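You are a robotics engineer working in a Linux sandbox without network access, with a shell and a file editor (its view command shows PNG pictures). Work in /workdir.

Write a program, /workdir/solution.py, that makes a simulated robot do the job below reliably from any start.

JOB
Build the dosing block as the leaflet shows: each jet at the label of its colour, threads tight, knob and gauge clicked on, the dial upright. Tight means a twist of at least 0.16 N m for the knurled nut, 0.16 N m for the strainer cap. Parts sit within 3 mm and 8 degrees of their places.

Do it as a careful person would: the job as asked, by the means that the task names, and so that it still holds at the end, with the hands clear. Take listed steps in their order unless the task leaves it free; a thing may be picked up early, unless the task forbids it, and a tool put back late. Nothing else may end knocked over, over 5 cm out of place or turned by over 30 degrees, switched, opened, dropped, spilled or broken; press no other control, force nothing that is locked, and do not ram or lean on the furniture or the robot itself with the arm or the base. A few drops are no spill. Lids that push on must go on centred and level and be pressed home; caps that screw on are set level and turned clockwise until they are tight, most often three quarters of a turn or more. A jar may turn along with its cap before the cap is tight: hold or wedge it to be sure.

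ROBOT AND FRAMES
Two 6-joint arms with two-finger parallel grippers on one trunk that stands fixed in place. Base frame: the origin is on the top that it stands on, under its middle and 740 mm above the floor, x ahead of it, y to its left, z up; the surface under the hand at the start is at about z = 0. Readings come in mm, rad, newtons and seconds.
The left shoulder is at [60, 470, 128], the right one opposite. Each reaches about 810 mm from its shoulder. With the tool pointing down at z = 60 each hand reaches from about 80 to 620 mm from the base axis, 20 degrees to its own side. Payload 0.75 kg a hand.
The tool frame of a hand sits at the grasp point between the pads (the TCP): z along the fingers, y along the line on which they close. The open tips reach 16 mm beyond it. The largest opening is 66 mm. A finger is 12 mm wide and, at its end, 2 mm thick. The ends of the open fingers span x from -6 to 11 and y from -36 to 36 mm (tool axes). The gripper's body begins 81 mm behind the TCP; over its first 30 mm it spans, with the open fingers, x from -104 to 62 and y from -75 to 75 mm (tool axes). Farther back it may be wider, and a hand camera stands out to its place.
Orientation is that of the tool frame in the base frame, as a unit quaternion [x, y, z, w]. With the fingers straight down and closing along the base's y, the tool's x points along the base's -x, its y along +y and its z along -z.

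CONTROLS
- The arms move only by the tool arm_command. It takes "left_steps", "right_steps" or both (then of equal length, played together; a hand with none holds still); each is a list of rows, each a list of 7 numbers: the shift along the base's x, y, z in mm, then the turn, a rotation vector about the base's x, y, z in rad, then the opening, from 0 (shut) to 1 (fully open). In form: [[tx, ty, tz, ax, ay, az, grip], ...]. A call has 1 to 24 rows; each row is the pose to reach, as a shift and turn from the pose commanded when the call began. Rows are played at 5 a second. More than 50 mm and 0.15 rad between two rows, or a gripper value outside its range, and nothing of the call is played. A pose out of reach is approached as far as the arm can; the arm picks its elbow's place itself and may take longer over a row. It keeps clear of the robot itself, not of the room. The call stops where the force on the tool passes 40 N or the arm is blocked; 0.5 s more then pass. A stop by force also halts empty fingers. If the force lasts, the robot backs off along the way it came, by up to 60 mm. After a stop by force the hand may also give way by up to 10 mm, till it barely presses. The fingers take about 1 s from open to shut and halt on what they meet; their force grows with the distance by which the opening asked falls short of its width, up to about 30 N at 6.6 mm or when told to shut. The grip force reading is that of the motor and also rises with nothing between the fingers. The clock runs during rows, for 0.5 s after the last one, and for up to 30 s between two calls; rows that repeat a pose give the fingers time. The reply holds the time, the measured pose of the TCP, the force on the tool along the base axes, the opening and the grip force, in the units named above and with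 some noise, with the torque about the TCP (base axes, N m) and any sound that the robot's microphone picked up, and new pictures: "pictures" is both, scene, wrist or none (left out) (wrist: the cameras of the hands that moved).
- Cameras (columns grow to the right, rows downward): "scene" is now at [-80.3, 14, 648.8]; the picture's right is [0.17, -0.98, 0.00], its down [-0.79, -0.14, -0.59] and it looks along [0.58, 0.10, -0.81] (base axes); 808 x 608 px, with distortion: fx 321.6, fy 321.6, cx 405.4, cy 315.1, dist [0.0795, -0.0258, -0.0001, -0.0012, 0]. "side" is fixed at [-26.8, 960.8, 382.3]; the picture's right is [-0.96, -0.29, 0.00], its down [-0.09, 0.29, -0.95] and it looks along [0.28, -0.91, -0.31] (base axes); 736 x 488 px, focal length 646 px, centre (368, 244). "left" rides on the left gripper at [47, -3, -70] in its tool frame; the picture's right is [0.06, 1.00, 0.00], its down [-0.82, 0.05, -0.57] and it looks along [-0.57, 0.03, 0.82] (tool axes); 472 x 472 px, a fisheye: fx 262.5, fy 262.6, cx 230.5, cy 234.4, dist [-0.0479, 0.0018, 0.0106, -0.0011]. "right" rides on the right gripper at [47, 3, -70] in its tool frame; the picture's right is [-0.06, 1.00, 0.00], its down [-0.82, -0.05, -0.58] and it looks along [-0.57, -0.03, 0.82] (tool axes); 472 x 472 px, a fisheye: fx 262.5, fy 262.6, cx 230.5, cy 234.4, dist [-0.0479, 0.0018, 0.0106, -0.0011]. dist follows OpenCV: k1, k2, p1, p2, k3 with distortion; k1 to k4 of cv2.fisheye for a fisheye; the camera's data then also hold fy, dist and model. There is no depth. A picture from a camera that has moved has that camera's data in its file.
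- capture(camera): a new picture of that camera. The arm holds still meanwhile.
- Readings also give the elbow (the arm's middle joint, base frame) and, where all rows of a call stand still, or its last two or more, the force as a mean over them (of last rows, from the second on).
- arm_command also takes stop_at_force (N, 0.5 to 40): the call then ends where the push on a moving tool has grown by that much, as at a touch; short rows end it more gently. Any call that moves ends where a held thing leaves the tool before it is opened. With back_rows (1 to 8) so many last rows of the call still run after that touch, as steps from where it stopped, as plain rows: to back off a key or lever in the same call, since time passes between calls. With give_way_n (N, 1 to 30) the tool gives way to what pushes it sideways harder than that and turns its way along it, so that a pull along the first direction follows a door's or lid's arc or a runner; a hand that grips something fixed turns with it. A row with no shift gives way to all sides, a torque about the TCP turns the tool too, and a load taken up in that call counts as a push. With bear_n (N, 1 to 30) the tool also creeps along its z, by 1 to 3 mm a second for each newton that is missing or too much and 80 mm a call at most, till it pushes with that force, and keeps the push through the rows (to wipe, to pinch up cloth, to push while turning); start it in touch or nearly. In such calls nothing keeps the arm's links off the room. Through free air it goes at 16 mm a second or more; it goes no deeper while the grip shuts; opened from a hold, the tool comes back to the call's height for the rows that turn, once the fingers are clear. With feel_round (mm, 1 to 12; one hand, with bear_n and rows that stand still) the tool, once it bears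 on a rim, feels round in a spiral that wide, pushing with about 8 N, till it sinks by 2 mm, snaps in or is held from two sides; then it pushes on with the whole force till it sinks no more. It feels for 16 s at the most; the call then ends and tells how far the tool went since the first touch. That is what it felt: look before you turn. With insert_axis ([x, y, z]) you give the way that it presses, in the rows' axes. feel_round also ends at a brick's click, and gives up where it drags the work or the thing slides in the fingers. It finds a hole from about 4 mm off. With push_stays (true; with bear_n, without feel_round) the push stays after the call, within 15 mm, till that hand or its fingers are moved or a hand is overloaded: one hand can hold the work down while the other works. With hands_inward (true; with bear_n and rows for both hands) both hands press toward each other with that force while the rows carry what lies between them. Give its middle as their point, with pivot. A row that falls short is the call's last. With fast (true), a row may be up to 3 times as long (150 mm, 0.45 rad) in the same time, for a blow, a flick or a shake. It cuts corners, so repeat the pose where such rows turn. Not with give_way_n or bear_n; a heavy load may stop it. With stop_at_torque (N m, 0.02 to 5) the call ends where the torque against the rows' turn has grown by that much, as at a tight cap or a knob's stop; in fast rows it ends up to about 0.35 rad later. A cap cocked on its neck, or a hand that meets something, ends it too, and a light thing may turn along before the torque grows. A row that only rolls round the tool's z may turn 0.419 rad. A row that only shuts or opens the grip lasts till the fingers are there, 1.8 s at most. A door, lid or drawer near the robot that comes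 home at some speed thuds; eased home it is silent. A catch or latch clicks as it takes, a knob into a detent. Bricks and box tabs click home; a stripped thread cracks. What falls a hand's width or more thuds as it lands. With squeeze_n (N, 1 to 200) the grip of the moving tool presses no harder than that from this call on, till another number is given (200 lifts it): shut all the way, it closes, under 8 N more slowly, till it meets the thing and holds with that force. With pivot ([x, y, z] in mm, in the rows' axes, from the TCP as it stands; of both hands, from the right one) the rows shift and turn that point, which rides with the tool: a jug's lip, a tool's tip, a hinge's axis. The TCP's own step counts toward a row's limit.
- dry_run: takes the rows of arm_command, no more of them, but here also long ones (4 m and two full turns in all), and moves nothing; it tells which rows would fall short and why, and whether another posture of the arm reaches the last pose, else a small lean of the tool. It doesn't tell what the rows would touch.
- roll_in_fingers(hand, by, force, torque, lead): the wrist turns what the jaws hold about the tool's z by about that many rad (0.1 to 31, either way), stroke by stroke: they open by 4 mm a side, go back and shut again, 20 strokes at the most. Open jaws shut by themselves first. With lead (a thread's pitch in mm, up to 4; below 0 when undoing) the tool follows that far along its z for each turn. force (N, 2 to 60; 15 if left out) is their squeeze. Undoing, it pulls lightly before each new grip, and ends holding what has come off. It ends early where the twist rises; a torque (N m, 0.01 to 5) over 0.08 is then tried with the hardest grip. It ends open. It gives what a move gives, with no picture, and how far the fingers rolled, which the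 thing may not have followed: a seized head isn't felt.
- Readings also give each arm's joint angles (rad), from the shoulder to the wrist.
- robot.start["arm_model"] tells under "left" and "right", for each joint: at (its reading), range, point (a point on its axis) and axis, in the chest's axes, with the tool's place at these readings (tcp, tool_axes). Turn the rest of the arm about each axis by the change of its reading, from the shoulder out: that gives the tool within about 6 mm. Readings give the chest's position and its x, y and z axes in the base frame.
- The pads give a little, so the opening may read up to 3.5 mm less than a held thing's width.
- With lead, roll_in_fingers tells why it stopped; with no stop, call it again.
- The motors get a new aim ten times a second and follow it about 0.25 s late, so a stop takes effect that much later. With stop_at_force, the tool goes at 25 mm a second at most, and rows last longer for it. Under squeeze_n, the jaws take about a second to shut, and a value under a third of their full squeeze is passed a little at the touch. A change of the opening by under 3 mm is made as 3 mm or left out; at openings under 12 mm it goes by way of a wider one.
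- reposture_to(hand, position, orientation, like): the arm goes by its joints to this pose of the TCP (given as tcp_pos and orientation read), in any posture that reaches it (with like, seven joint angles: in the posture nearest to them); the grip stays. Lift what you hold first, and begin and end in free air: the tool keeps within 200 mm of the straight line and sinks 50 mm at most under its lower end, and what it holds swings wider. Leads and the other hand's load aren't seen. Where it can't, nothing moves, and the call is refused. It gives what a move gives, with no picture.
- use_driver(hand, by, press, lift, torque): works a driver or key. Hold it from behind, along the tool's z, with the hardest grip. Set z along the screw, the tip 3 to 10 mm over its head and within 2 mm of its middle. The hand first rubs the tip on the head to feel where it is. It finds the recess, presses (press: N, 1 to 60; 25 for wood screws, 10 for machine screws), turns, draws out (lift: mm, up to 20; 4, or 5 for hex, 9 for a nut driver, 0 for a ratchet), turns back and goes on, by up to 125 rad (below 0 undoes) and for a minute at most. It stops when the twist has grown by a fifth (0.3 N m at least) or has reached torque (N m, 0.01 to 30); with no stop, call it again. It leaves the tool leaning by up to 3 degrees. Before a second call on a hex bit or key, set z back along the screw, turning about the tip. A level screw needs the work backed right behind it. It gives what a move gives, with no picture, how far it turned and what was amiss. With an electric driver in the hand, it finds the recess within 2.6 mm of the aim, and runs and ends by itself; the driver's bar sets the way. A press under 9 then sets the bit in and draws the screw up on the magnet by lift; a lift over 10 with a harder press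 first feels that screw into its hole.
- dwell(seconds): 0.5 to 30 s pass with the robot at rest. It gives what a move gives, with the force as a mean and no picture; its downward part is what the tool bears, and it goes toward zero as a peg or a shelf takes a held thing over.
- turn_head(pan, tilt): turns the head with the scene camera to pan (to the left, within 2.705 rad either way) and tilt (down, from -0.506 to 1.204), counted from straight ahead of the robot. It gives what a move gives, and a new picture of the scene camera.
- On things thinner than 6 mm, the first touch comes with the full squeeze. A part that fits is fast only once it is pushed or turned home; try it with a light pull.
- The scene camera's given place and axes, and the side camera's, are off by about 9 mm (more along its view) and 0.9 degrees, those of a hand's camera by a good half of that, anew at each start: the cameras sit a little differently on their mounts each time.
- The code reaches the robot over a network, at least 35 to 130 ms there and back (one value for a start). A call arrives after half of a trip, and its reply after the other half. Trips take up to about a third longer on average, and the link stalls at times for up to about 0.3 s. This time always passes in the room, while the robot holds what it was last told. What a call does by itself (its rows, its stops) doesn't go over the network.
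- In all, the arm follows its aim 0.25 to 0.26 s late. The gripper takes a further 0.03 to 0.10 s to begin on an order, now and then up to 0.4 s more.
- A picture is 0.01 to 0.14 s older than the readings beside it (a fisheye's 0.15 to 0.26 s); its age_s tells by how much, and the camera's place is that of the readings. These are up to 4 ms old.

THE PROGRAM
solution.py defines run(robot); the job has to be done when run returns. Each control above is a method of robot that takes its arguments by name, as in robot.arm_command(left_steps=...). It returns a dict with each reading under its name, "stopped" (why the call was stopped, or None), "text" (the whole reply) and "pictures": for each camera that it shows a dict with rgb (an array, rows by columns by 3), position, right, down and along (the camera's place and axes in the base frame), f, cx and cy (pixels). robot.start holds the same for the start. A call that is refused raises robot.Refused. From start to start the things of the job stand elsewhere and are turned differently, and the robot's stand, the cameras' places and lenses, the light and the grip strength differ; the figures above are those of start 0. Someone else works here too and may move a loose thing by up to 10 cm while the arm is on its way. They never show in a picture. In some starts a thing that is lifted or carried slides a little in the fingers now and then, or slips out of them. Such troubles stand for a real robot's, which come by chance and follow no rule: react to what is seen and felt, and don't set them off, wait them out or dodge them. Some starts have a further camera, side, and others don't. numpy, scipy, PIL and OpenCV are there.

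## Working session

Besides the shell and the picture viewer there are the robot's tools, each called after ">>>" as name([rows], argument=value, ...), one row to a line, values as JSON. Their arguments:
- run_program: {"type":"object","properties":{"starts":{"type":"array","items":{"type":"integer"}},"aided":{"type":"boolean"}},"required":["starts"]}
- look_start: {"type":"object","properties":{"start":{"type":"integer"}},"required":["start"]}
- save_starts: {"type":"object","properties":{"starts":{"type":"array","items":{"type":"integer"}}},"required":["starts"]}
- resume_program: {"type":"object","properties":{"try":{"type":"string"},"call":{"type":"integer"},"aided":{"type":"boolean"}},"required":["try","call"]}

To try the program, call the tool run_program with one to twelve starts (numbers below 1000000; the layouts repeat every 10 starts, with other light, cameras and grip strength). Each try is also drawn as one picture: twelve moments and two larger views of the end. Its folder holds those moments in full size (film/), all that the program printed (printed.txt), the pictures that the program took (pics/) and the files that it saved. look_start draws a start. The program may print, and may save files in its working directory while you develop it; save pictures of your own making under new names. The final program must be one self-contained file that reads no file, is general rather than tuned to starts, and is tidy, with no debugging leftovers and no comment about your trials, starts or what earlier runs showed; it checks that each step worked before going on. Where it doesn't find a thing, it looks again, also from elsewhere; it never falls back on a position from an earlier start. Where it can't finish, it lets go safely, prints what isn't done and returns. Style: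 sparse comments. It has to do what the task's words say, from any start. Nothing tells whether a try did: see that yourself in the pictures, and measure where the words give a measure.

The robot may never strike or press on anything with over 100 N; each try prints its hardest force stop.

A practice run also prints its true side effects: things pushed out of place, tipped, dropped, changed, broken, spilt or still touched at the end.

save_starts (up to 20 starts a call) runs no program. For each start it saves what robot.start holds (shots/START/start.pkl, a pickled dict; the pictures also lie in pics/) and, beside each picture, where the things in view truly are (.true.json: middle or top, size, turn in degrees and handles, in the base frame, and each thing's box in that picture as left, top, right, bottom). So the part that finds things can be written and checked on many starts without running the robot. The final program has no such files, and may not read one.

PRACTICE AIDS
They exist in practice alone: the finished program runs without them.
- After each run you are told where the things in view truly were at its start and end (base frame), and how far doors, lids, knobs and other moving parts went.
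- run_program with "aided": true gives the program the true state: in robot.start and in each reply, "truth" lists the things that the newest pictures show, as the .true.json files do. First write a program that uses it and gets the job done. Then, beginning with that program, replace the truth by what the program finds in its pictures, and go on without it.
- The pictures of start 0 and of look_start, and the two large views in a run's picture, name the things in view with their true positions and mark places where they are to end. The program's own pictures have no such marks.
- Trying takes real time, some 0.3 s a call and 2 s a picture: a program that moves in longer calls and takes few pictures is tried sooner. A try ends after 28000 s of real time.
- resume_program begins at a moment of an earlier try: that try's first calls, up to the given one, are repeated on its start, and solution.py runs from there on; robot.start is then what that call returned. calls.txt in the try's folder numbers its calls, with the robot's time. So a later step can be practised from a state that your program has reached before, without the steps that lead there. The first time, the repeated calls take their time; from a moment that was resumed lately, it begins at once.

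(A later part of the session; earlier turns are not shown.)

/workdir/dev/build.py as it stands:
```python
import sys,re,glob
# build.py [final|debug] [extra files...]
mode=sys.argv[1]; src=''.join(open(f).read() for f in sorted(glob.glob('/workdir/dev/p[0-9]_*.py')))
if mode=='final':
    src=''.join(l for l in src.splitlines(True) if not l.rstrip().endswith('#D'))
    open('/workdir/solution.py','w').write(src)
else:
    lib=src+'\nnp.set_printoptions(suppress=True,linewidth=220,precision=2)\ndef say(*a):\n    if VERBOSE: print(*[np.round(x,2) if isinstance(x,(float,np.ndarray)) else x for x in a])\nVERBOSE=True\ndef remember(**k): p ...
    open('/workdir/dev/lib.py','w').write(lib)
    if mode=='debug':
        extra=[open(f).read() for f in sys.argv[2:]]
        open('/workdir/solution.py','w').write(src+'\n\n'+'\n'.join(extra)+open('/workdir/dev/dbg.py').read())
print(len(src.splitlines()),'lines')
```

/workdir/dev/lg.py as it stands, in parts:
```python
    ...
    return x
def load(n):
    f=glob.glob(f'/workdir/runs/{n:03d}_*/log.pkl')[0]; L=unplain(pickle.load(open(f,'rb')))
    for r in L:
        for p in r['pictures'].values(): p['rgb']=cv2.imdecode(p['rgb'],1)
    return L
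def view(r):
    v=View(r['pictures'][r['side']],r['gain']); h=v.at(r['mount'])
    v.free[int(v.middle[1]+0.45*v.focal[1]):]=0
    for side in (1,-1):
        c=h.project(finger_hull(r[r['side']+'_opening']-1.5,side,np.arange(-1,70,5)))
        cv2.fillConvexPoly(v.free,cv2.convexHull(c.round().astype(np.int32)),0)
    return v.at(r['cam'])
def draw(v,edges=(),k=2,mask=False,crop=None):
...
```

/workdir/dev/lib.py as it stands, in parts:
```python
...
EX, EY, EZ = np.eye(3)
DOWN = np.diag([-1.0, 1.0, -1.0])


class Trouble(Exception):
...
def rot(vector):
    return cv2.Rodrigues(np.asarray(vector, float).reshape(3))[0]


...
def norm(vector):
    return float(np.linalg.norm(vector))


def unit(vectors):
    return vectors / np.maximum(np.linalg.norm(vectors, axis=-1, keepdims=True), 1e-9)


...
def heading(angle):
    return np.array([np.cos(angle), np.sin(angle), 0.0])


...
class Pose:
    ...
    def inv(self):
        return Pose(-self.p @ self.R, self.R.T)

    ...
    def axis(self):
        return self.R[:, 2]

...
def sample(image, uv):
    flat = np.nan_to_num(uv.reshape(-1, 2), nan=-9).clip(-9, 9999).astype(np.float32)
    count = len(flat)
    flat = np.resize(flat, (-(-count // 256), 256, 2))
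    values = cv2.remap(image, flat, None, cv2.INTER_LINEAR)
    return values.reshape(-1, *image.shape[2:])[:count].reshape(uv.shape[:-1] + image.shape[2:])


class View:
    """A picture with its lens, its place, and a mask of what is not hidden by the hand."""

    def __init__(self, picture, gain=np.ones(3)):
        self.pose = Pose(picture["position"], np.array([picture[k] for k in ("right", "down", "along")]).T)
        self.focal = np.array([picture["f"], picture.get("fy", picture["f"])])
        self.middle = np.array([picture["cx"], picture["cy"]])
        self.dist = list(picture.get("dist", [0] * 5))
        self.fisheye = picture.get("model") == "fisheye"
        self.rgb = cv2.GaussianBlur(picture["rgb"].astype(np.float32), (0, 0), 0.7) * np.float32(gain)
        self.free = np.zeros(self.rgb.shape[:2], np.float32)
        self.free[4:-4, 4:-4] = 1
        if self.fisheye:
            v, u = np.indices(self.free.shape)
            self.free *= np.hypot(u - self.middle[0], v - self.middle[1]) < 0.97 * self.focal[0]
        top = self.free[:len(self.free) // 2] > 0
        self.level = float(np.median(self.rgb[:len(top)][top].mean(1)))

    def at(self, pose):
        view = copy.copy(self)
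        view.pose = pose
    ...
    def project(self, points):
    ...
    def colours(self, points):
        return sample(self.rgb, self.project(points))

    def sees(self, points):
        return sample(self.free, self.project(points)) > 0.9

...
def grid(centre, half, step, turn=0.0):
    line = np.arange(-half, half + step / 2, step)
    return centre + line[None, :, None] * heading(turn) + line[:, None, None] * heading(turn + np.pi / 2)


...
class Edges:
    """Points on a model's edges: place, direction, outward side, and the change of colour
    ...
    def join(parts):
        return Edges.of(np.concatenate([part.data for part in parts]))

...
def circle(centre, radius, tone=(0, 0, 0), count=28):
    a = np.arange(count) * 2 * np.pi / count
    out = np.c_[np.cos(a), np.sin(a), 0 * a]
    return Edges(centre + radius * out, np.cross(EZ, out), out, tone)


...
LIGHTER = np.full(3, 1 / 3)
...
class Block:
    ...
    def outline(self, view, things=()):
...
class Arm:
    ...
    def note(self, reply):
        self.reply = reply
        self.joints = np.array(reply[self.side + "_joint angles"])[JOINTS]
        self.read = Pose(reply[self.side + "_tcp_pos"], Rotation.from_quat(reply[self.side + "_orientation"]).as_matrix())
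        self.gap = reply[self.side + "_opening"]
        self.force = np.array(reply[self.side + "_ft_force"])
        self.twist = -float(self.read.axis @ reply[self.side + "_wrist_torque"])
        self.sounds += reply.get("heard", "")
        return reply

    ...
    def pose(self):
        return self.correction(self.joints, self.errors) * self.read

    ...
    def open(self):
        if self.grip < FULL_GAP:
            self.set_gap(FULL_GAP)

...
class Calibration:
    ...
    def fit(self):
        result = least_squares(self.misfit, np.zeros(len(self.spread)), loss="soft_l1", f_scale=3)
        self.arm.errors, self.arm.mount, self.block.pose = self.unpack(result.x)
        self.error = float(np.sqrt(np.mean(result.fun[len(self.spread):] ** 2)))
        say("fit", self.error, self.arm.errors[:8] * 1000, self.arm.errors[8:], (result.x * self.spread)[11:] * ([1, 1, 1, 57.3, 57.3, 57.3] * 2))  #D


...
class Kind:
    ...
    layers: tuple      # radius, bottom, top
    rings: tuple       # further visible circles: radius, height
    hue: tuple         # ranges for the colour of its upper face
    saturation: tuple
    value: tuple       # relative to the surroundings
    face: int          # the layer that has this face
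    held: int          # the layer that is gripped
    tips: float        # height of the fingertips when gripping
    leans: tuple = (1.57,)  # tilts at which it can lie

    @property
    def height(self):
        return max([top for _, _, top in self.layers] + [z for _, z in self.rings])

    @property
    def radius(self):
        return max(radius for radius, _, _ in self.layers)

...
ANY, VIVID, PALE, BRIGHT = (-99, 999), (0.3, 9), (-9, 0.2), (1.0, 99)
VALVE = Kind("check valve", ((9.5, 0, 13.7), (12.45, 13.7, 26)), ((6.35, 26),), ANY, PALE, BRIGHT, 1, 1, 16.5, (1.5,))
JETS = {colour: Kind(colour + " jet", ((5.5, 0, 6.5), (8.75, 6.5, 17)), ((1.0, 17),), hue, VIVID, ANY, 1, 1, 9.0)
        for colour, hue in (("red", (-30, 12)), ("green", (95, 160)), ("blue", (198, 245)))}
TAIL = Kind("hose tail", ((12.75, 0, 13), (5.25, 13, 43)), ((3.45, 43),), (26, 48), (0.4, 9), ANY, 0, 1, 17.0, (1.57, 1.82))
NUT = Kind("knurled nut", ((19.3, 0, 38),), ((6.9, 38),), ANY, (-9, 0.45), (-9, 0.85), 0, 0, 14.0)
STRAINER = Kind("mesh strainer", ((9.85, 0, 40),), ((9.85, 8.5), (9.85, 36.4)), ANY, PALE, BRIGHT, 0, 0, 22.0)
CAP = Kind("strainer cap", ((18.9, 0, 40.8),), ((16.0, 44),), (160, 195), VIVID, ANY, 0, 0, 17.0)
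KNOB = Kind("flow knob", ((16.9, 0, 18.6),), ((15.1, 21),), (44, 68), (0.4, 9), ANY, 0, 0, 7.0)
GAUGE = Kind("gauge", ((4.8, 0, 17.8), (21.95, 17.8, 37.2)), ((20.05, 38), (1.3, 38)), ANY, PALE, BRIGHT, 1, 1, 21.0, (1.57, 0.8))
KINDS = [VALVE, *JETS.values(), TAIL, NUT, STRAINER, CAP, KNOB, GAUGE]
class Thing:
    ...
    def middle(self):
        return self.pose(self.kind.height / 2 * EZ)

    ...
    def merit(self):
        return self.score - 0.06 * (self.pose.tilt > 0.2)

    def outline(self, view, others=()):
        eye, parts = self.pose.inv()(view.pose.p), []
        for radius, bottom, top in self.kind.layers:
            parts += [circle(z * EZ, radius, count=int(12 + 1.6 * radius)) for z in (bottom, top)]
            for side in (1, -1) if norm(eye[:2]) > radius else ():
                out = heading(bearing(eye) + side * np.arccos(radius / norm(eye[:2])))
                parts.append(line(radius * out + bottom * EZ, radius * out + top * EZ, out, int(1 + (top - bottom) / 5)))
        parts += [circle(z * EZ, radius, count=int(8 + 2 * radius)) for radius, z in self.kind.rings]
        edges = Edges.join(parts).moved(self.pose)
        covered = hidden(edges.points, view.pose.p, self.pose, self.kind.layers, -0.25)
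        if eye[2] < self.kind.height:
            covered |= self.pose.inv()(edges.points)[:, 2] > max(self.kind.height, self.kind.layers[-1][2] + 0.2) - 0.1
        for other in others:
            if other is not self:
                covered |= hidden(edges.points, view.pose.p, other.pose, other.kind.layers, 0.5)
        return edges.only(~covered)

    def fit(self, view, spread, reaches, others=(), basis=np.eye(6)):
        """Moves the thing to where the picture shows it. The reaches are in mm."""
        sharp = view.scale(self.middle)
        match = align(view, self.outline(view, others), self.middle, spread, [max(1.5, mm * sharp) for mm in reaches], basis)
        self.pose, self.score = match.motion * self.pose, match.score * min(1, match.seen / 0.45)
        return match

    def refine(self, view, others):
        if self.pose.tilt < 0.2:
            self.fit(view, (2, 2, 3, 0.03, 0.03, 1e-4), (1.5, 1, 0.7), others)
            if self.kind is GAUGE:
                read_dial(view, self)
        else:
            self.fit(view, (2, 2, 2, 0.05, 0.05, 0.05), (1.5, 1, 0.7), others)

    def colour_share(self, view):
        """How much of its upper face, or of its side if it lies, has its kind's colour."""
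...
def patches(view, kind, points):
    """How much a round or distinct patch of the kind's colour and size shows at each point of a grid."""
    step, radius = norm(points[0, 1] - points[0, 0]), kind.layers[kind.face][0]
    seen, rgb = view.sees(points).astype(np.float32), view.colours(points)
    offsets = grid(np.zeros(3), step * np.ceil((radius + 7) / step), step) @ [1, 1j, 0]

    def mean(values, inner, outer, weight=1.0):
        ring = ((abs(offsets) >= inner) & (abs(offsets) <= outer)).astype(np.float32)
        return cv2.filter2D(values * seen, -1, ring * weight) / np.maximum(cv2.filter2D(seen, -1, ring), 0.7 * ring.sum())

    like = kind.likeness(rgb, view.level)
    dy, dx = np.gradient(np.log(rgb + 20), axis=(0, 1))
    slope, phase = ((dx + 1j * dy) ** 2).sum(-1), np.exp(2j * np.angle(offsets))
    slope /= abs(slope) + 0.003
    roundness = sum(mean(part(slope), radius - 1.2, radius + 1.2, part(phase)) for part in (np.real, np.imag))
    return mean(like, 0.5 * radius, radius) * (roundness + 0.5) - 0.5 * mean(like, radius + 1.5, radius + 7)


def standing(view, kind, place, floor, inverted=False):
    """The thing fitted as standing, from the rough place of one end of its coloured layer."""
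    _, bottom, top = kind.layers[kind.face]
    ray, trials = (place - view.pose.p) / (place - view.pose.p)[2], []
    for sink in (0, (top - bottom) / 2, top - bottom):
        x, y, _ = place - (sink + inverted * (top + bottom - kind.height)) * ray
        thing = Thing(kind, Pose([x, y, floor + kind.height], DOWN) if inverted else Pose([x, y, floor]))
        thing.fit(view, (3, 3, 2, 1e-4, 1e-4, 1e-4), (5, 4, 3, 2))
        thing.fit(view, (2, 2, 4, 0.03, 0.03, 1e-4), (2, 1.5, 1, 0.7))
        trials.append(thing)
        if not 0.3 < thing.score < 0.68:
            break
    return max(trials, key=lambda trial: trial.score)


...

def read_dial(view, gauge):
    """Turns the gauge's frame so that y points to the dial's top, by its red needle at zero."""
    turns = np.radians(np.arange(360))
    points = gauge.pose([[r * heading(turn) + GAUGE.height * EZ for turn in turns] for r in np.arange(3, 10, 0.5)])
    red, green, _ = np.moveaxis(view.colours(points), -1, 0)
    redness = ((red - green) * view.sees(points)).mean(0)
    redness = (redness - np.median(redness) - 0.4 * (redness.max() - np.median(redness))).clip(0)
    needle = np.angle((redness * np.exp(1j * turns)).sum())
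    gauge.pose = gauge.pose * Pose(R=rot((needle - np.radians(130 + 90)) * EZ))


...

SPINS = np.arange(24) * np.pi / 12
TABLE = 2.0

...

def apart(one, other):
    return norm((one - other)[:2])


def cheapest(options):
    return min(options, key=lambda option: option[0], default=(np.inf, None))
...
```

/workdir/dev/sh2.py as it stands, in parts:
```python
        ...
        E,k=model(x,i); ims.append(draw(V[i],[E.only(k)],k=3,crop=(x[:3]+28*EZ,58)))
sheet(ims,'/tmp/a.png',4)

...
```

>>> run_program(starts=[5,6], aided=true)

```text
start 5: the program ran to its end; ended at 1750 s after 1163 calls; force stops 0; side effects: none; picture: runs/020_start5/film.png
truly, at the start (base frame, mm): dosing block middle [331.0, 98.0, 30.0], turned -173.0 degrees; check valve middle [404.0, 466.0, 17.0], turned -90.0 degrees; green jet middle [328.0, 343.0, 13.0], turned -90.0 degrees; hose tail middle [254.0, 482.0, 26.0], turned 21.0 degrees; check valve middle [404.0, 404.0, 17.0], turned -91.0 degrees; blue jet middle [330.0, 486.0, 13.0], turned -172.0 degrees; hose tail middle [165.0, 349.0, 22.0], turned 52.0 degrees; check valve middle [403.0, 342.0, 17.0], turned -91.0 degrees; red jet middle [292.0, 398.0, 13.0], turned 37.0 degrees; hose tail middle [248.0, 400.0, 26.0], turned -24.0 degrees; mesh strainer middle [330.0, -65.0, 24.0], turned -90.0 degrees; knurled nut middle [405.0, -57.0, 23.0], turned -90.0 degrees; knurled nut middle [405.0, -125.0, 23.0], turned -90.0 degrees; knurled nut middle [405.0, -193.0, 23.0], turned -90.0 degrees; strainer cap middle [289.0, -262.0, 22.0], turned 105.0 degrees; flow knob middle [175.0, -97.0, 11.0], turned 57.0 degrees
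truly, at the end (base frame, mm): dosing block middle [331.0, 99.0, 30.0], turned -173.0 degrees; check valve middle [335.0, 63.0, 59.0], turned -173.0 degrees; green jet middle [409.0, 73.0, 74.0], turned -114.0 degrees; hose tail middle [409.0, 73.0, 94.0], turned -17.0 degrees; check valve middle [409.0, 73.0, 59.0], turned -112.0 degrees; blue jet middle [335.0, 64.0, 74.0], turned -79.0 degrees; hose tail middle [261.0, 55.0, 94.0], turned -45.0 degrees; check valve middle [261.0, 54.0, 59.0], turned 158.0 degrees; red jet middle [261.0, 54.0, 74.0], turned -87.0 degrees; hose tail middle [335.0, 64.0, 94.0], turned -93.0 degrees; mesh strainer middle [401.0, 144.0, 58.0], turned 20.0 degrees; knurled nut middle [409.0, 73.0, 71.0], turned -29.0 degrees; knurled nut middle [335.0, 64.0, 71.0], turned -73.0 degrees; knurled nut middle [261.0, 54.0, 71.0], turned -155.0 degrees; strainer cap middle [152.0, -10.0, 19.0], turned 0.0 degrees; flow knob middle [175.0, -97.0, 11.0], turned 57.0 degrees
032]  observed [('strainer cap', 293, -107, 22, 0.83, 1.5)]
[1032] seen strainer cap [303.85 -87.68  21.76] 87.93 0.81 -29.52
[1036] leaned look 0.7 [-0.22 -0.01  0.13] 107.35
[1041] gripped 36.9 [21.83  0.95  1.86] short -0.42
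[1042] spot [155.   -31.48  19.9 ] [ 0.  1. -0.] 0.06
[1044] SHORT
[1045] SHORT
[1047] held [0.74, 0.74, 0.77, 0.38] [21.83  0.32  2.84] moved [ 0.01  0.32  0.98 -0.08 -0.65  0.  ] axis [-54.96   0.02  16.21]
[1047]  observed []
[1064] put down [155.18 -32.45  17.26] [ 0.02 57.3  -0.42]
[1069]  observed [('flow knob', 175, -98, 12, 0.93, 0.0)]
attempt 2: the strainer cap is not where it was seen
[1074]  observed [('strainer cap', 154, -11, 17, 0.8, 1.5), ('flow knob', 175, -100, 15, 0.71, 0.0)]
[1079]  observed [('flow knob', 175, -98, 12, 0.92, 0.0)]
attempt 3: the strainer cap is not where it was seen
[1085]  observed [('flow knob', 175, -100, 15, 0.74, 0.0), ('strainer cap', 153, -12, 15, 0.7, 1.6)]
[1090]  observed [('flow knob', 175, -98, 11, 0.91, 0.0)]
attempt 4: the strainer cap is not where it was seen
[1096]  observed [('flow knob', 175, -99, 14, 0.69, 0.0)]
[1098]  observed [('flow knob', 176, -100, 13, 0.72, 0.0), ('strainer cap', 153, -12, 17, 0.75, 1.5), ('gauge', 191, -169, 21, 0.66, 0.0)]
[1104]  observed [('flow knob', 175, -98, 12, 0.95, 0.0)]
attempt 5: the strainer cap is not where it was seen
[1110]  observed [('flow knob', 175, -99, 14, 0.73, 0.0), ('strainer cap', 154, -13, 15, 0.7, 1.5)]
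[1115]  observed [('flow knob', 175, -98, 11, 0.9, 0.0)]
attempt 6: the strainer cap is not where it was seen
[1121]  observed [('flow knob', 175, -100, 14, 0.73, 0.0), ('strainer cap', 154, -13, 16, 0.69, 1.6)]
[1126]  observed [('flow knob', 174, -98, 11, 0.93, 0.0)]
attempt 7: the strainer cap is not where it was seen
[1132]  observed [('flow knob', 176, -100, 14, 0.72, 0.0), ('strainer cap', 154, -12, 15, 0.7, 1.6)]
[1137]  observed [('flow knob', 175, -98, 11, 0.91, 0.0)]
attempt 8: the strainer cap is not where it was seen
[1143]  observed [('strainer cap', 154, -14, 16, 0.8, 1.7), ('flow knob', 175, -100, 14, 0.66, 0.0)]
[1148]  observed [('flow knob', 175, -98, 12, 0.95, 0.0)]
attempt 9: the strainer cap is not where it was seen
[1154]  observed [('flow knob', 175, -99, 15, 0.77, 0.0), ('strainer cap', 154, -12, 15, 0.71, 1.5)]
[1159]  observed [('flow knob', 174, -97, 12, 0.93, 0.0)]
attempt 10: the strainer cap is not where it was seen
not done: strainer cap, gauge, flow knob
calls 1163 real 1351 cpu 125 sim 1749.5

start 6: the program ran to its end; ended at 1726 s after 1084 calls; force stops 0; side effects: none; picture: runs/020_start6/film.png
truly, at the start (base frame, mm): dosing block middle [273.0, 91.0, 30.0], turned 177.0 degrees; check valve middle [405.0, 417.0, 17.0], turned -90.0 degrees; green jet middle [330.0, 293.0, 13.0], turned -90.0 degrees; hose tail middle [271.0, 383.0, 26.0], turned -166.0 degrees; check valve middle [405.0, 355.0, 17.0], turned -90.0 degrees; blue jet middle [277.0, 481.0, 9.0], turned 145.0 degrees; hose tail middle [180.0, 309.0, 22.0], turned -112.0 degrees; check valve middle [405.0, 293.0, 17.0], turned -90.0 degrees; red jet middle [310.0, 356.0, 13.0], turned 167.0 degrees; hose tail middle [232.0, 292.0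, 26.0], turned -143.0 degrees; mesh strainer middle [330.0, -115.0, 24.0], turned -90.0 degrees; knurled nut middle [405.0, -107.0, 23.0], turned -90.0 degrees; knurled nut middle [405.0, -175.0, 23.0], turned -90.0 degrees; knurled nut middle [405.0, -243.0, 23.0], turned -90.0 degrees; strainer cap middle [330.0, -225.0, 26.0], turned -90.0 degrees; flow knob middle [163.0, -161.0, 11.0], turned 164.0 degrees
truly, at the end (base frame, mm): dosing block middle [273.0, 93.0, 30.0], turned 177.0 degrees; check valve middle [271.0, 57.0, 59.0], turned 176.0 degrees; green jet middle [346.0, 54.0, 74.0], turned -92.0 degrees; hose tail middle [271.0, 57.0, 94.0], turned 117.0 degrees; check valve middle [197.0, 61.0, 59.0], turned 132.0 degrees; blue jet middle [272.0, 57.0, 74.0], turned 23.0 degrees; hose tail middle [197.0, 61.0, 94.0], turned 155.0 degrees; check valve middle [346.0, 53.0, 59.0], turned -107.0 degrees; red jet middle [197.0, 61.0, 74.0], turned 44.0 degrees; hose tail middle [346.0, 54.0, 94.0], turned -146.0 degrees; mesh strainer middle [350.0, 124.0, 58.0], turned 57.0 degrees; knurled nut middle [346.0, 53.0, 71.0], turned -12.0 degrees; knurled nut middle [271.0, 57.0, 71.0], turned -38.0 degrees; knurled nut middle [196.0, 61.0, 71.0], turned -107.0 degrees; strainer cap middle [156.0, -48.0, 19.0], turned 90.0 degrees; flow knob middle [163.0, -161.0, 11.0], turned 164.0 degrees
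2, -44, 21, 0.78, 1.6), ('flow knob', 159, -156, 15, 0.64, 0.0)]
[990]  observed [('flow knob', 163, -158, 13, 0.95, 0.0)]
attempt 4: the strainer cap is not where it was seen
[996]  observed [('strainer cap', 149, -44, 21, 0.76, 1.5)]
[1002]  observed [('flow knob', 163, -158, 13, 0.95, 0.0), ('strainer cap', 155, -44, 21, 0.77, 1.5)]
[1002] seen strainer cap [132.62 -44.08  20.48] 88.53 0.79 -1.93
[1005]  observed [('flow knob', 163, -158, 14, 0.93, 0.0)]
attempt 5: the strainer cap is not where it was seen
[1011]  observed [('strainer cap', 149, -42, 18, 0.83, 1.6), ('flow knob', 159, -155, 14, 0.61, 0.0)]
[1017]  observed [('flow knob', 163, -158, 12, 0.97, 0.0), ('strainer cap', 155, -44, 21, 0.82, 1.5)]
[1017] seen strainer cap [132.55 -43.77  20.52] 88.68 0.84 -2.35
[1020]  observed [('flow knob', 163, -158, 14, 0.92, 0.0)]
attempt 6: the strainer cap is not where it was seen
[1026]  observed [('strainer cap', 152, -43, 20, 0.76, 1.6), ('flow knob', 160, -156, 13, 0.62, 0.0)]
[1032]  observed [('flow knob', 163, -158, 14, 0.92, 0.0), ('strainer cap', 152, -44, 22, 0.68, 1.4)]
[1032] seen strainer cap [173.53 -44.27  18.15] 80.79 0.63 7.39
[1035]  observed [('flow knob', 163, -158, 13, 0.96, 0.0), ('strainer cap', 155, -44, 21, 0.84, 1.5)]
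[1035] seen strainer cap [132.55 -44.15  20.88] 88.57 0.83 1.23
[1038]  observed [('flow knob', 163, -158, 13, 0.96, 0.0)]
attempt 7: the strainer cap is not where it was seen
[1044]  observed [('strainer cap', 149, -43, 20, 0.78, 1.6), ('flow knob', 159, -155, 14, 0.63, 0.0)]
[1050]  observed [('flow knob', 163, -158, 13, 0.97, 0.0), ('strainer cap', 154, -44, 21, 0.83, 1.5)]
[1050] seen strainer cap [132.5  -44.02  20.45] 88.57 0.83 -1.35
[1053]  observed [('flow knob', 163, -158, 13, 0.92, 0.0)]
attempt 8: the strainer cap is not where it was seen
[1059]  observed [('strainer cap', 149, -43, 20, 0.82, 1.5), ('flow knob', 160, -156, 12, 0.61, 0.0)]
[1065]  observed [('flow knob', 163, -158, 13, 0.95, 0.0), ('strainer cap', 155, -44, 21, 0.77, 1.5)]
[1065] seen strainer cap [132.56 -44.01  20.74] 88.43 0.78 -1.36
[1068]  observed [('flow knob', 163, -158, 13, 0.93, 0.0)]
attempt 9: the strainer cap is not where it was seen
[1074]  observed [('strainer cap', 152, -43, 19, 0.83, 1.6), ('flow knob', 160, -156, 13, 0.58, 0.0)]
[1080]  observed [('flow knob', 163, -158, 14, 0.93, 0.0)]
attempt 10: the strainer cap is not where it was seen
not done: strainer cap, gauge, flow knob
calls 1084 real 1282 cpu 111 sim 1725.7
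```

```bash
cd /workdir/runs; for d in 020_start5 020_start6; do echo == $d; grep -v "turn \|nudge\|observed\|checkpoint" $d/printed.txt | grep -n "attempt\|STOPPED\|tight\|felt\|fit \|PLACED\|leaned" | cut -c1-150 | grep -v "\] fit" | head -42; grep "\] fit" $d/printed.txt | awk '{print $3}' | tr '\n' ' '; done
```

```text
== 020_start5
46:[99] PLACED check valve 0.85 [ 0.23  0.36  1.32  0.05 -0.08  0.  ]
53:[135] PLACED check valve 0.96 [ 0.    0.33  0.78  0.63 -0.03  0.  ]
60:[169] PLACED check valve 0.94 [ 0.08 -0.39  0.22  0.29 -0.58 -0.  ]
67:[212] PLACED green jet 0.95 [ 0.62 -0.3   0.02  0.29  0.2  -0.  ]
70:[222] leaned look 0.75 [-0.24  0.75  1.47] 41.02
78:[265] leaned look 0.76 [ 0.59 -0.75 -0.79] 33.36
89:[330] PLACED blue jet 0.79 [-0.28 -0.18  0.12 -0.37  0.02 -0.  ]
96:[362] PLACED red jet 0.79 [-0.    0.23 -0.05 -0.65  0.55 -0.  ]
103:[408] PLACED hose tail 0.71 [ 0.62 -0.1   0.82  0.09 -0.13 -0.  ]
110:[440] PLACED hose tail 0.77 [-0.26 -0.34  0.56 -0.3  -0.2  -0.  ]
117:[476] PLACED hose tail 0.66 [-0.58  0.1   1.29 -0.25  0.3  -0.  ]
129:[625] tight 0.31 0.3 0.03 turned 19.07 foot 55.21
131:[630] PLACED knurled nut 0.77 [-0.01 -0.23  1.84  0.59 -0.39 -0.  ]
142:[758] tight 0.29 0.3 0.05 turned 18.95 foot 53.69
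144:[763] PLACED knurled nut 0.66 [ 0.04 -0.51  1.17 -0.19 -0.49 -0.  ]
155:[901] STOPPED stopped in row 11 (left hand): the torque grew by the amount asked; the commanded pose is now the measured one
156:[906] tight 0.3 0.31 0.06 turned 19.48 foot 51.34
158:[911] PLACED knurled nut 0.73 [-0.34 -0.46  1.68  0.1  -0.35 -0.  ]
170:[976] PLACED mesh strainer 0.66 [ 0.06  0.17  0.15  0.29 -0.68 -0.  ]
172:[986] leaned look 0.97 [0.79 0.4  0.62] 139.39
178:attempt 1: the strainer cap is not where it was seen
180:[1036] leaned look 0.7 [-0.22 -0.01  0.13] 107.35
187:attempt 2: the strainer cap is not where it was seen
188:attempt 3: the strainer cap is not where it was seen
189:attempt 4: the strainer cap is not where it was seen
190:attempt 5: the strainer cap is not where it was seen
191:attempt 6: the strainer cap is not where it was seen
192:attempt 7: the strainer cap is not where it was seen
193:attempt 8: the strainer cap is not where it was seen
194:attempt 9: the strainer cap is not where it was seen
195:attempt 10: the strainer cap is not where it was seen
0.04 0.4 0.68 0.76 0.76 0.74 0.71 0.72 0.7 0.06 0.53 0.59 0.78 0.72 0.74 0.76 0.72 0.76 == 020_start6
44:[87] PLACED check valve 0.8 [-0.57  0.29  1.66  1.26  1.66 -0.01]
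51:[124] PLACED check valve 0.91 [ 0.07  0.34  0.06  0.92 -0.01 -0.  ]
58:[158] PLACED check valve 0.94 [ 0.01  0.76  0.37  0.75 -0.57 -0.  ]
65:[186] PLACED green jet 0.76 [ 0.26  0.25 -0.19 -0.24 -0.6   0.  ]
72:[219] PLACED blue jet 0.81 [ 0.12  0.25  0.48 -0.53 -0.22  0.  ]
79:[252] PLACED red jet 0.86 [-0.6  -0.1   0.73  0.37 -0.21 -0.  ]
86:[287] PLACED hose tail 0.63 [ 0.21 -0.65  0.9   0.15  0.1  -0.  ]
93:[321] PLACED hose tail 0.66 [-0.04  0.31 -0.   -0.29 -0.12  0.  ]
100:[356] PLACED hose tail 0.76 [-1.06 -0.16  1.01  0.15  0.29 -0.  ]
111:[503] tight 0.34 0.3 0.05 turned 19.07 foot 53.27
113:[508] PLACED knurled nut 0.68 [-0.11 -0.11  1.   -0.17  0.02  0.  ]
124:[640] STOPPED stopped in row 13 (left hand): the torque grew by the amount asked; the commanded pose is now the measured one
125:[643] tight 0.34 0.3 0.05 turned 18.67 foot 54.34
127:[648] PLACED knurled nut 0.69 [-0.14 -0.19  0.94  0.16  0.26 -0.  ]
139:[790] tight 0.26 0.29 0.03 turned 18.89 foot 56.21
141:[795] PLACED knurled nut 0.7 [ 0.   -0.19  1.13  0.52 -0.1  -0.  ]
153:[866] PLACED mesh strainer 0.72 [ 0.46  0.4   0.74 -0.22 -0.42  0.  ]
155:[875] leaned look 1.0 [-0.43 -0.21  0.47] 140.05
165:attempt 1: the strainer cap is not where it was seen
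166:attempt 2: the strainer cap is not where it was seen
169:attempt 3: the strainer cap is not where it was seen
170:attempt 4: the strainer cap is not where it was seen
172:attempt 5: the strainer cap is not where it was seen
174:attempt 6: the strainer cap is not where it was seen
177:attempt 7: the strainer cap is not where it was seen
179:attempt 8: the strainer cap is not where it was seen
181:attempt 9: the strainer cap is not where it was seen
182:attempt 10: the strainer cap is not where it was seen
0.06 0.37 0.56 0.64 0.63 0.68 0.67 0.64 0.63 0.09 0.33 0.71 0.85 0.87 0.86 0.9 0.9 0.91 
```

```bash
cd /workdir/dev; sed -i "s|def load(n):|def load(n,s=''):|; s|{n:03d}_\*/log.pkl|{n:03d}_*{s}/log.pkl|" lg.py; python - <<'E'
from lg import *
ims=[]
for s,ns in (('start5',(982,986,1032,1036,1047,1069,1074)),('start6',(872,875,1002,1005,1011))):
    L=load(20,s); R=[r for r in L if 'cam' in r]
    for n in ns:
        r=min(R,key=lambda r:abs(r['n']-n)); v=view(r)
        c=[t for t in r['truth'] if t['name']=='strainer cap']
        th=r.get('things'); e=[Thing(CAP,th[0][1]).outline(v)] if th else []
        p=Thing(CAP,th[0][1]).middle if th else np.array(c[0]['centre'],float)
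        im=draw(v,e,2,True,(p,90)); cv2.putText(im,f"{s[-1]}:{r['n']}",(3,16),0,.6,(255,0,0),2); ims.append(im)
cv2.imwrite('/tmp/a.png',np.vstack([np.hstack(ims[i:i+4]) for i in range(0,12,4)])[...,::-1])
E
```

```text
(no output)
```

View /tmp/a.png

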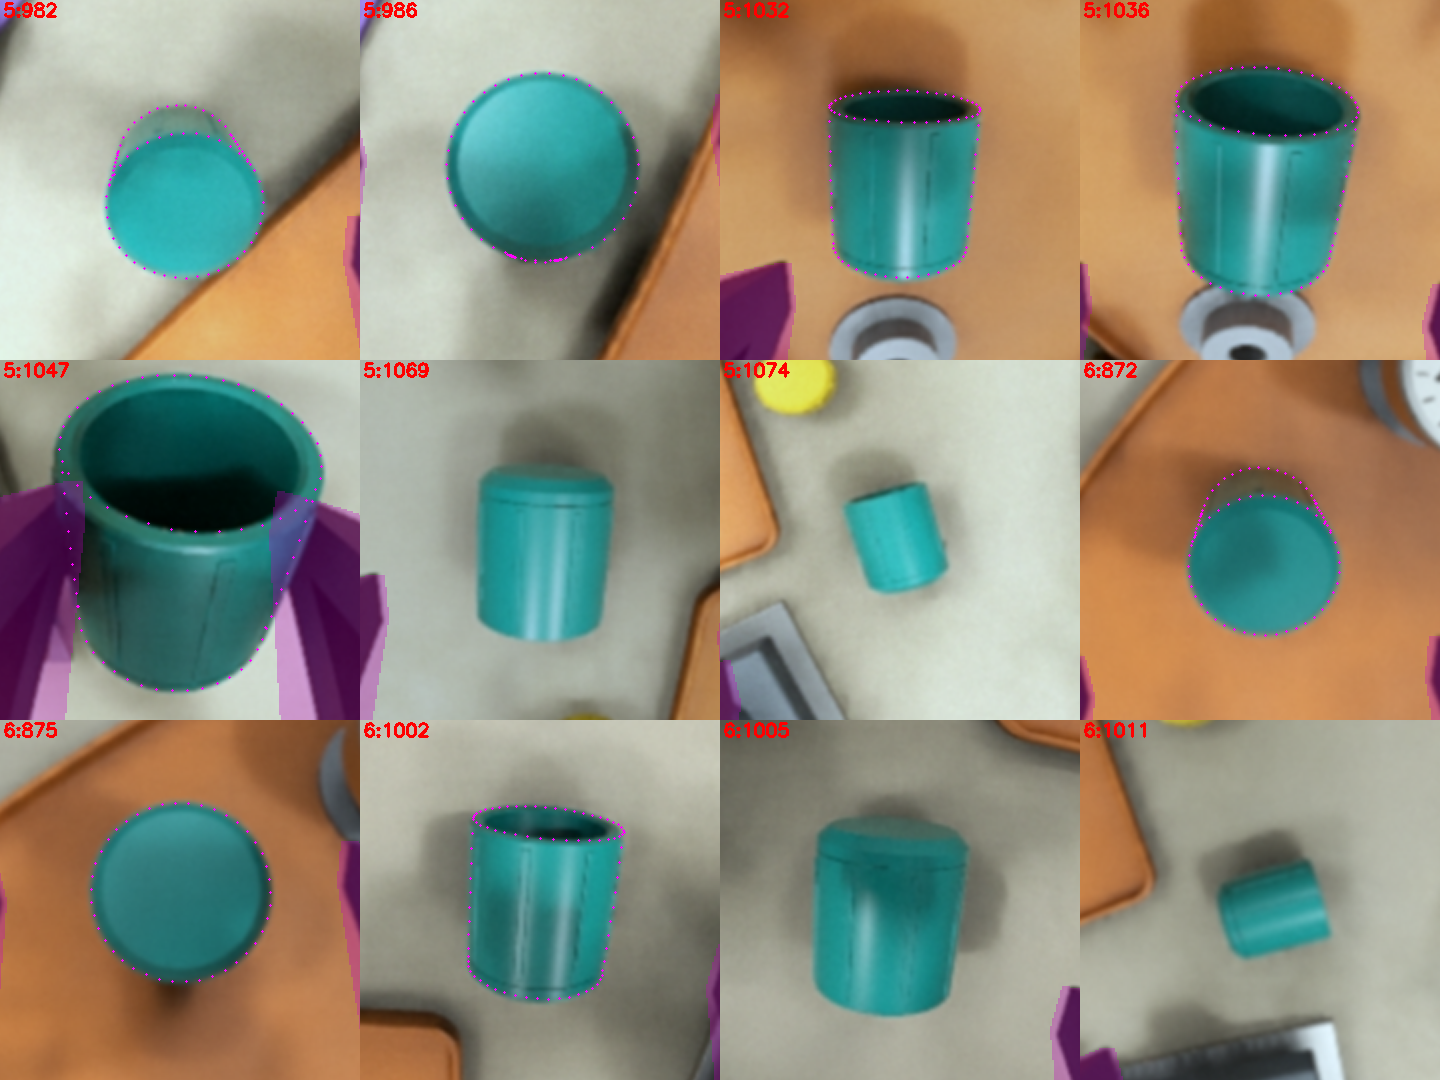

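```bash
cd /workdir/dev; python - <<'E'
s=open('p1_vision.py').read()
s=s.replace('''        self.level = float(np.median(self.rgb[:len(top)][top].mean(1)))
''','''        self.level = float(np.median(self.rgb[:len(top)][top].mean(1)))
        slopes = edge_directions(self.rgb, 0.002)
        self.slopes = cv2.GaussianBlur(np.dstack([slopes.real, slopes.imag]).astype(np.float32), (0, 0), 1.2)
''')
s=s.replace('''class View:
''','''def edge_directions(rgb, faint):
    """Each pixel's direction of change as a doubled angle, of length near one at a clear edge."""
    dy, dx = np.gradient(np.log(rgb + 20), axis=(0, 1))
    slope = ((dx + 1j * dy) ** 2).sum(-1)
    return slope / (abs(slope) + faint)


class View:
''')
open('p1_vision.py','w').write(s)

s=open('p3_parts.py').read()
s=s.replace('''    dy, dx = np.gradient(np.log(rgb + 20), axis=(0, 1))
    slope, phase = ((dx + 1j * dy) ** 2).sum(-1), np.exp(2j * np.angle(offsets))
    slope /= abs(slope) + 0.003
''','''    slope, phase = edge_directions(rgb, 0.003), np.exp(2j * np.angle(offsets))
''')
s=s.replace('''    leans: tuple = (1.57,)  # tilts at which it can lie
''','''    bore: float = 0.0  # radius of the opening in its foot
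    leans: tuple = (1.57,)  # tilts at which it can lie
''')
s=s.replace("17.0, (1.57, 1.82))","17.0, 9.2, (1.57, 1.82))").replace("21.0, (1.57, 0.8))","21.0, 0.0, (1.57, 0.8))").replace("16.5, (1.5,))","16.5, 0.0, (1.5,))")
s=s.replace("0, 0, 14.0)","0, 0, 14.0, 15.5)").replace("0, 0, 17.0)","0, 0, 17.0, 15.6)").replace("0, 0, 7.0)","0, 0, 7.0, 4.3)")
s=s.replace('''        edges = Edges.join(parts).moved(self.pose)
''','''        if self.kind.bore:
            parts.append(circle(np.zeros(3), self.kind.bore, LIGHTER, int(8 + 2 * self.kind.bore)))
        edges = Edges.join(parts).moved(self.pose)
''')
s=s.replace('''    def refine(self, view, others):''','''    def snap(self, view, reach):
        """Shifts the thing level to where its outline matches best."""
        points, along = self.outline(view).data[:, :2].transpose(1, 0, 2)
        uv = view.project(points)
        phase = -np.exp(2j * np.angle((view.project(points + 0.1 * along) - uv) @ [1, 1j]))
        shifts = grid(np.zeros(3), reach, 1.25).reshape(-1, 3)
        moved = uv + (view.project(self.middle + shifts) - view.project(self.middle))[:, None]
        scores = (sample(view.slopes, moved) * np.c_[phase.real, phase.imag]).sum(-1).mean(-1)
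        self.pose, self.score = Pose(self.pose.p + shifts[scores.argmax()], self.pose.R), scores.max()

    def right_way_round(self, view):
        """Whether the end that faces the camera is dark where the bore would be, and only then."""
        kind, eye = self.kind, self.pose.inv()(view.pose.p)
        if kind not in (NUT, CAP, KNOB) or -0.1 * norm(eye) < eye[2] < kind.height + 0.1 * norm(eye):
            return True
        end = (eye[2] > 0) * kind.height * EZ
        inside, rim = (np.median(view.colours(self.pose(circle(end, radius).points)).sum(1))
                       for radius in (0.7 * kind.bore, (kind.bore + kind.radius) / 2))
        return (inside < 0.7 * rim) == (eye[2] < 0)

    def refine(self, view, others):''')
a=s.index("def standing("); b=s.index("def read_dial(")
s=s[:a]+'''def settle(view, kind, place, floor, turns):
    """The thing fitted from the rough place of its coloured layer, for the likeliest of these turns."""
    _, bottom, top = kind.layers[kind.face]
    ray, trials = (place - view.pose.p) / (place - view.pose.p)[2], []
    for R in turns:
        thing = Thing(kind, Pose(R=R))
        patch = thing.pose((bottom + top) / 2 * EZ)
        height = patch[2] - thing.lowest + floor
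        thing.pose.p = place + (height - place[2]) * ray - patch
        thing.snap(view, 1.25 * round(4 + 0.4 * kind.radius))
        trials.append(thing)
    trials = sorted(trials, key=lambda trial: -trial.score)[:5]
    for thing in trials:
        level = abs(thing.pose.axis[2]) > 0.99
        thing.fit(view, (2, 2, 2, 1e-4, 1e-4, 1e-4) if level else (2, 2, 2, 0.05, 0.05, 0.15), (3, 2))
        thing.fit(view, (2, 2, 4, 0.03, 0.03, 1e-4) if level else (2, 2, 3, 0.08, 0.08, 0.1), (2, 1.5, 1, 0.7))
    return trials


def detect(view, kind, centre, half, floor, allowed, fallen=False):
    """The things of this kind that the picture shows round the centre, where it is allowed."""
    def likely(things):
        return [thing for thing in things if thing.merit > 0.58 and -7 < thing.lowest - floor < 12
                and thing.colour_share(view) > 0.42 and thing.right_way_round(view)]

    found = []
    points = grid(np.r_[centre[:2], floor + kind.layers[kind.face][2]], half + 2 * kind.radius, 1.5)
    merit = patches(view, kind, points)
    peaks = (merit == cv2.dilate(merit, np.ones((11, 11)))) & (merit > 0.2)
    places = [p for p in points[peaks][np.argsort(-merit[peaks])] if apart(p, centre) < half and allowed(p)]
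    for place in places[:6]:
        trials = likely(settle(view, kind, place, floor, [np.eye(3)]))
        if fallen and not (trials and trials[0].score > 0.75):
            turns = [DOWN] + [rot(heading(spin) * tilt) for spin in SPINS for tilt in kind.leans]
            trials += likely(settle(view, kind, place, floor, turns))
        found += sorted(trials, key=lambda thing: -thing.merit)[:1]
    return found


'''+s[b:]
s=s.replace("return self.score - 0.06 * (self.pose.tilt > 0.2)","return self.score - 0.05 * (self.pose.tilt > 0.2) - 0.05 * (self.pose.tilt > 2.9)")
open('p3_parts.py','w').write(s)
s=open('p4_job.py').read()
s=s.replace("SPINS = np.arange(24) * np.pi / 12\n","").replace('''def apart(one, other):
    return norm((one - other)[:2])


''','')
open('p4_job.py','w').write(s)
s=open('p1_vision.py').read()
s=s.replace("DOWN = np.diag([-1.0, 1.0, -1.0])\n","DOWN = np.diag([-1.0, 1.0, -1.0])\nSPINS = np.arange(24) * np.pi / 12\n")
s=s.replace('''def unit(vectors):''','''def apart(one, other):
    return norm((one - other)[:2])


def unit(vectors):''')
open('p1_vision.py','w').write(s)
E
python build.py lib
cat > ev.py <<'E'
from lg import *
import time,collections,os
from multiprocessing import Pool
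import lib; lib.VERBOSE=False
FALL=os.environ.get('FALL','')
def one(name):
    run_,_,st=name.partition(':'); L=load(int(run_),st and 'start'+st); good=[];bad=[];miss=[];n=0;t0=time.process_time(); B=None
    for r in L:
        b=[t for t in r.get('truth',[]) if t['name']=='dosing block']
        if b: B=Pose(np.array(b[0]['centre'])*[1,1,0],rot(np.radians(b[0]['yaw'])*EZ))
        if 'cam' not in r or r[r['side']+'_opening']<60 or r['n']<int(os.environ.get('FROM',45)): continue
        v=view(r); n+=1
        T=[(t['name'].replace('pressure ',''),np.array(t['centre'],float),t.get('tilt',0)) for t in r['truth']]
        ok=lambda p:(abs(B.inv()(p)[:2])>[135,88]).any() and apart(p,v.pose.p)<1.5*v.pose.p[2]
        c=v.pose.p*[1,1,0]; half=min(200,v.pose.p[2])
        for k in KINDS:
            if FALL and not any(nm==k.name and ok(p) and apart(p,c)<half for nm,p,_ in T): continue
            F=detect(v,k,c,half,2.0,ok,bool(FALL))
            for f in F:
                m=[tl for nm,p,tl in T if nm==k.name and norm((p-f.middle)[:2])<18]
                if m and abs(m[0]-f.pose.tilt*57.3)<20: good.append((k.name+(' fallen' if m[0]>20 else ''),round(f.score,2)))
                elif not(k is GAUGE and len(T)>=16): bad.append((name,r['n'],k.name,f.middle.round().tolist(),round(f.score,2),round(f.pose.tilt*57.3),[(nm,tl) for nm,p,tl in T if norm((p-f.middle)[:2])<25]))
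            for nm,p,tl in T:
                if nm==k.name and ok(p) and norm((p-c)[:2])<half-15 and v.sees(p+circle(0*EZ,k.radius+10).points).all() and not any(norm((p-f.middle)[:2])<18 for f in F): miss.append((name,r['n'],nm,p.tolist(),tl))
    return good,bad,miss,n,time.process_time()-t0
R=Pool(2).map(one,sys.argv[1:]); good=collections.defaultdict(list)
for r in R:
    for k,g in r[0]: good[k].append(g)
bad=sum((r[1] for r in R),[]); miss=sum((r[2] for r in R),[])
print(sum(r[3] for r in R),'views',sum(r[4] for r in R)/sum(r[3] for r in R),'s each')
for k,g in sorted(good.items()): print(k,len(g),np.percentile(g,[0,10,50]))
print('BAD',len(bad)); [print(*b) for b in bad[:20]]
print('MISS',len(miss)); [print(*b) for b in miss[:20]]
E
FALL=1 python ev.py 20:5 20:6 19 17
```

```text
1570 lines
158 views 0.603398585721519 s each
blue jet 2 [0.85 0.86 0.91]
blue jet fallen 7 [0.67 0.72 0.77]
check valve 13 [0.82 0.83 0.89]
flow knob 71 [0.59 0.63 0.92]
gauge 11 [0.63 0.68 0.71]
green jet 6 [0.91 0.92 0.94]
hose tail 21 [0.59 0.6  0.74]
knurled nut 38 [0.72 0.82 0.86]
mesh strainer 14 [0.59 0.64 0.81]
red jet 6 [0.84 0.86 0.9 ]
strainer cap 18 [0.64 0.69 0.88]
strainer cap fallen 74 [0.64 0.68 0.75]
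BAD 15
20:5 48 mesh strainer [323.0, -51.0, 13.0] 0.68 86 [('mesh strainer', 0)]
20:5 135 knurled nut [516.0, 93.0, 19.0] 0.76 88 []
20:5 139 check valve [513.0, 371.0, 15.0] 0.89 90 []
20:5 169 knurled nut [402.0, -54.0, 20.0] 0.73 92 [('knurled nut', 0)]
20:5 330 knurled nut [521.0, 93.0, 21.0] 0.75 89 []
20:5 362 knurled nut [403.0, -57.0, 21.0] 0.74 91 [('knurled nut', 0)]
20:5 440 knurled nut [519.0, 93.0, 21.0] 0.73 88 []
20:5 476 knurled nut [401.0, -120.0, 22.0] 0.67 93 [('knurled nut', 0)]
20:5 636 mesh strainer [330.0, -12.0, 13.0] 0.68 87 []
20:5 769 knurled nut [403.0, -337.0, 21.0] 0.65 94 []
20:6 190 hose tail [252.0, 372.0, 13.0] 0.63 89 [('hose tail', 0)]
20:6 223 hose tail [203.0, 287.0, 14.0] 0.78 89 []
17 516 knurled nut [333.0, -107.0, 21.0] 0.72 89 [('mesh strainer', 0)]
17 548 knurled nut [-24.0, -19.0, 21.0] 0.8 91 []
17 548 knurled nut [128.0, -169.0, 21.0] 0.63 95 [('gauge', 0)]
MISS 18
20:5 57 check valve [404.0, 466.0, 17.0] 0
20:5 99 mesh strainer [330.0, -65.0, 24.0] 0
20:5 135 mesh strainer [330.0, -65.0, 24.0] 0
20:5 169 mesh strainer [330.0, -65.0, 24.0] 0
20:5 212 mesh strainer [330.0, -65.0, 24.0] 0
20:5 261 blue jet [366.0, 218.0, 9.0] 90
20:5 330 mesh strainer [330.0, -65.0, 24.0] 0
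20:5 362 mesh strainer [330.0, -65.0, 24.0] 0
20:5 408 mesh strainer [330.0, -65.0, 24.0] 0
20:5 440 mesh strainer [330.0, -65.0, 24.0] 0
20:5 476 mesh strainer [330.0, -65.0, 24.0] 0
20:5 482 knurled nut [405.0, -125.0, 23.0] 0
20:5 636 mesh strainer [330.0, -65.0, 24.0] 0
20:5 763 mesh strainer [330.0, -65.0, 24.0] 0
20:5 911 mesh strainer [330.0, -65.0, 24.0] 0
20:5 1025 flow knob [175.0, -97.0, 11.0] 0
20:6 659 mesh strainer [330.0, -115.0, 24.0] 0
20:6 996 flow knob [163.0, -161.0, 11.0] 0
```

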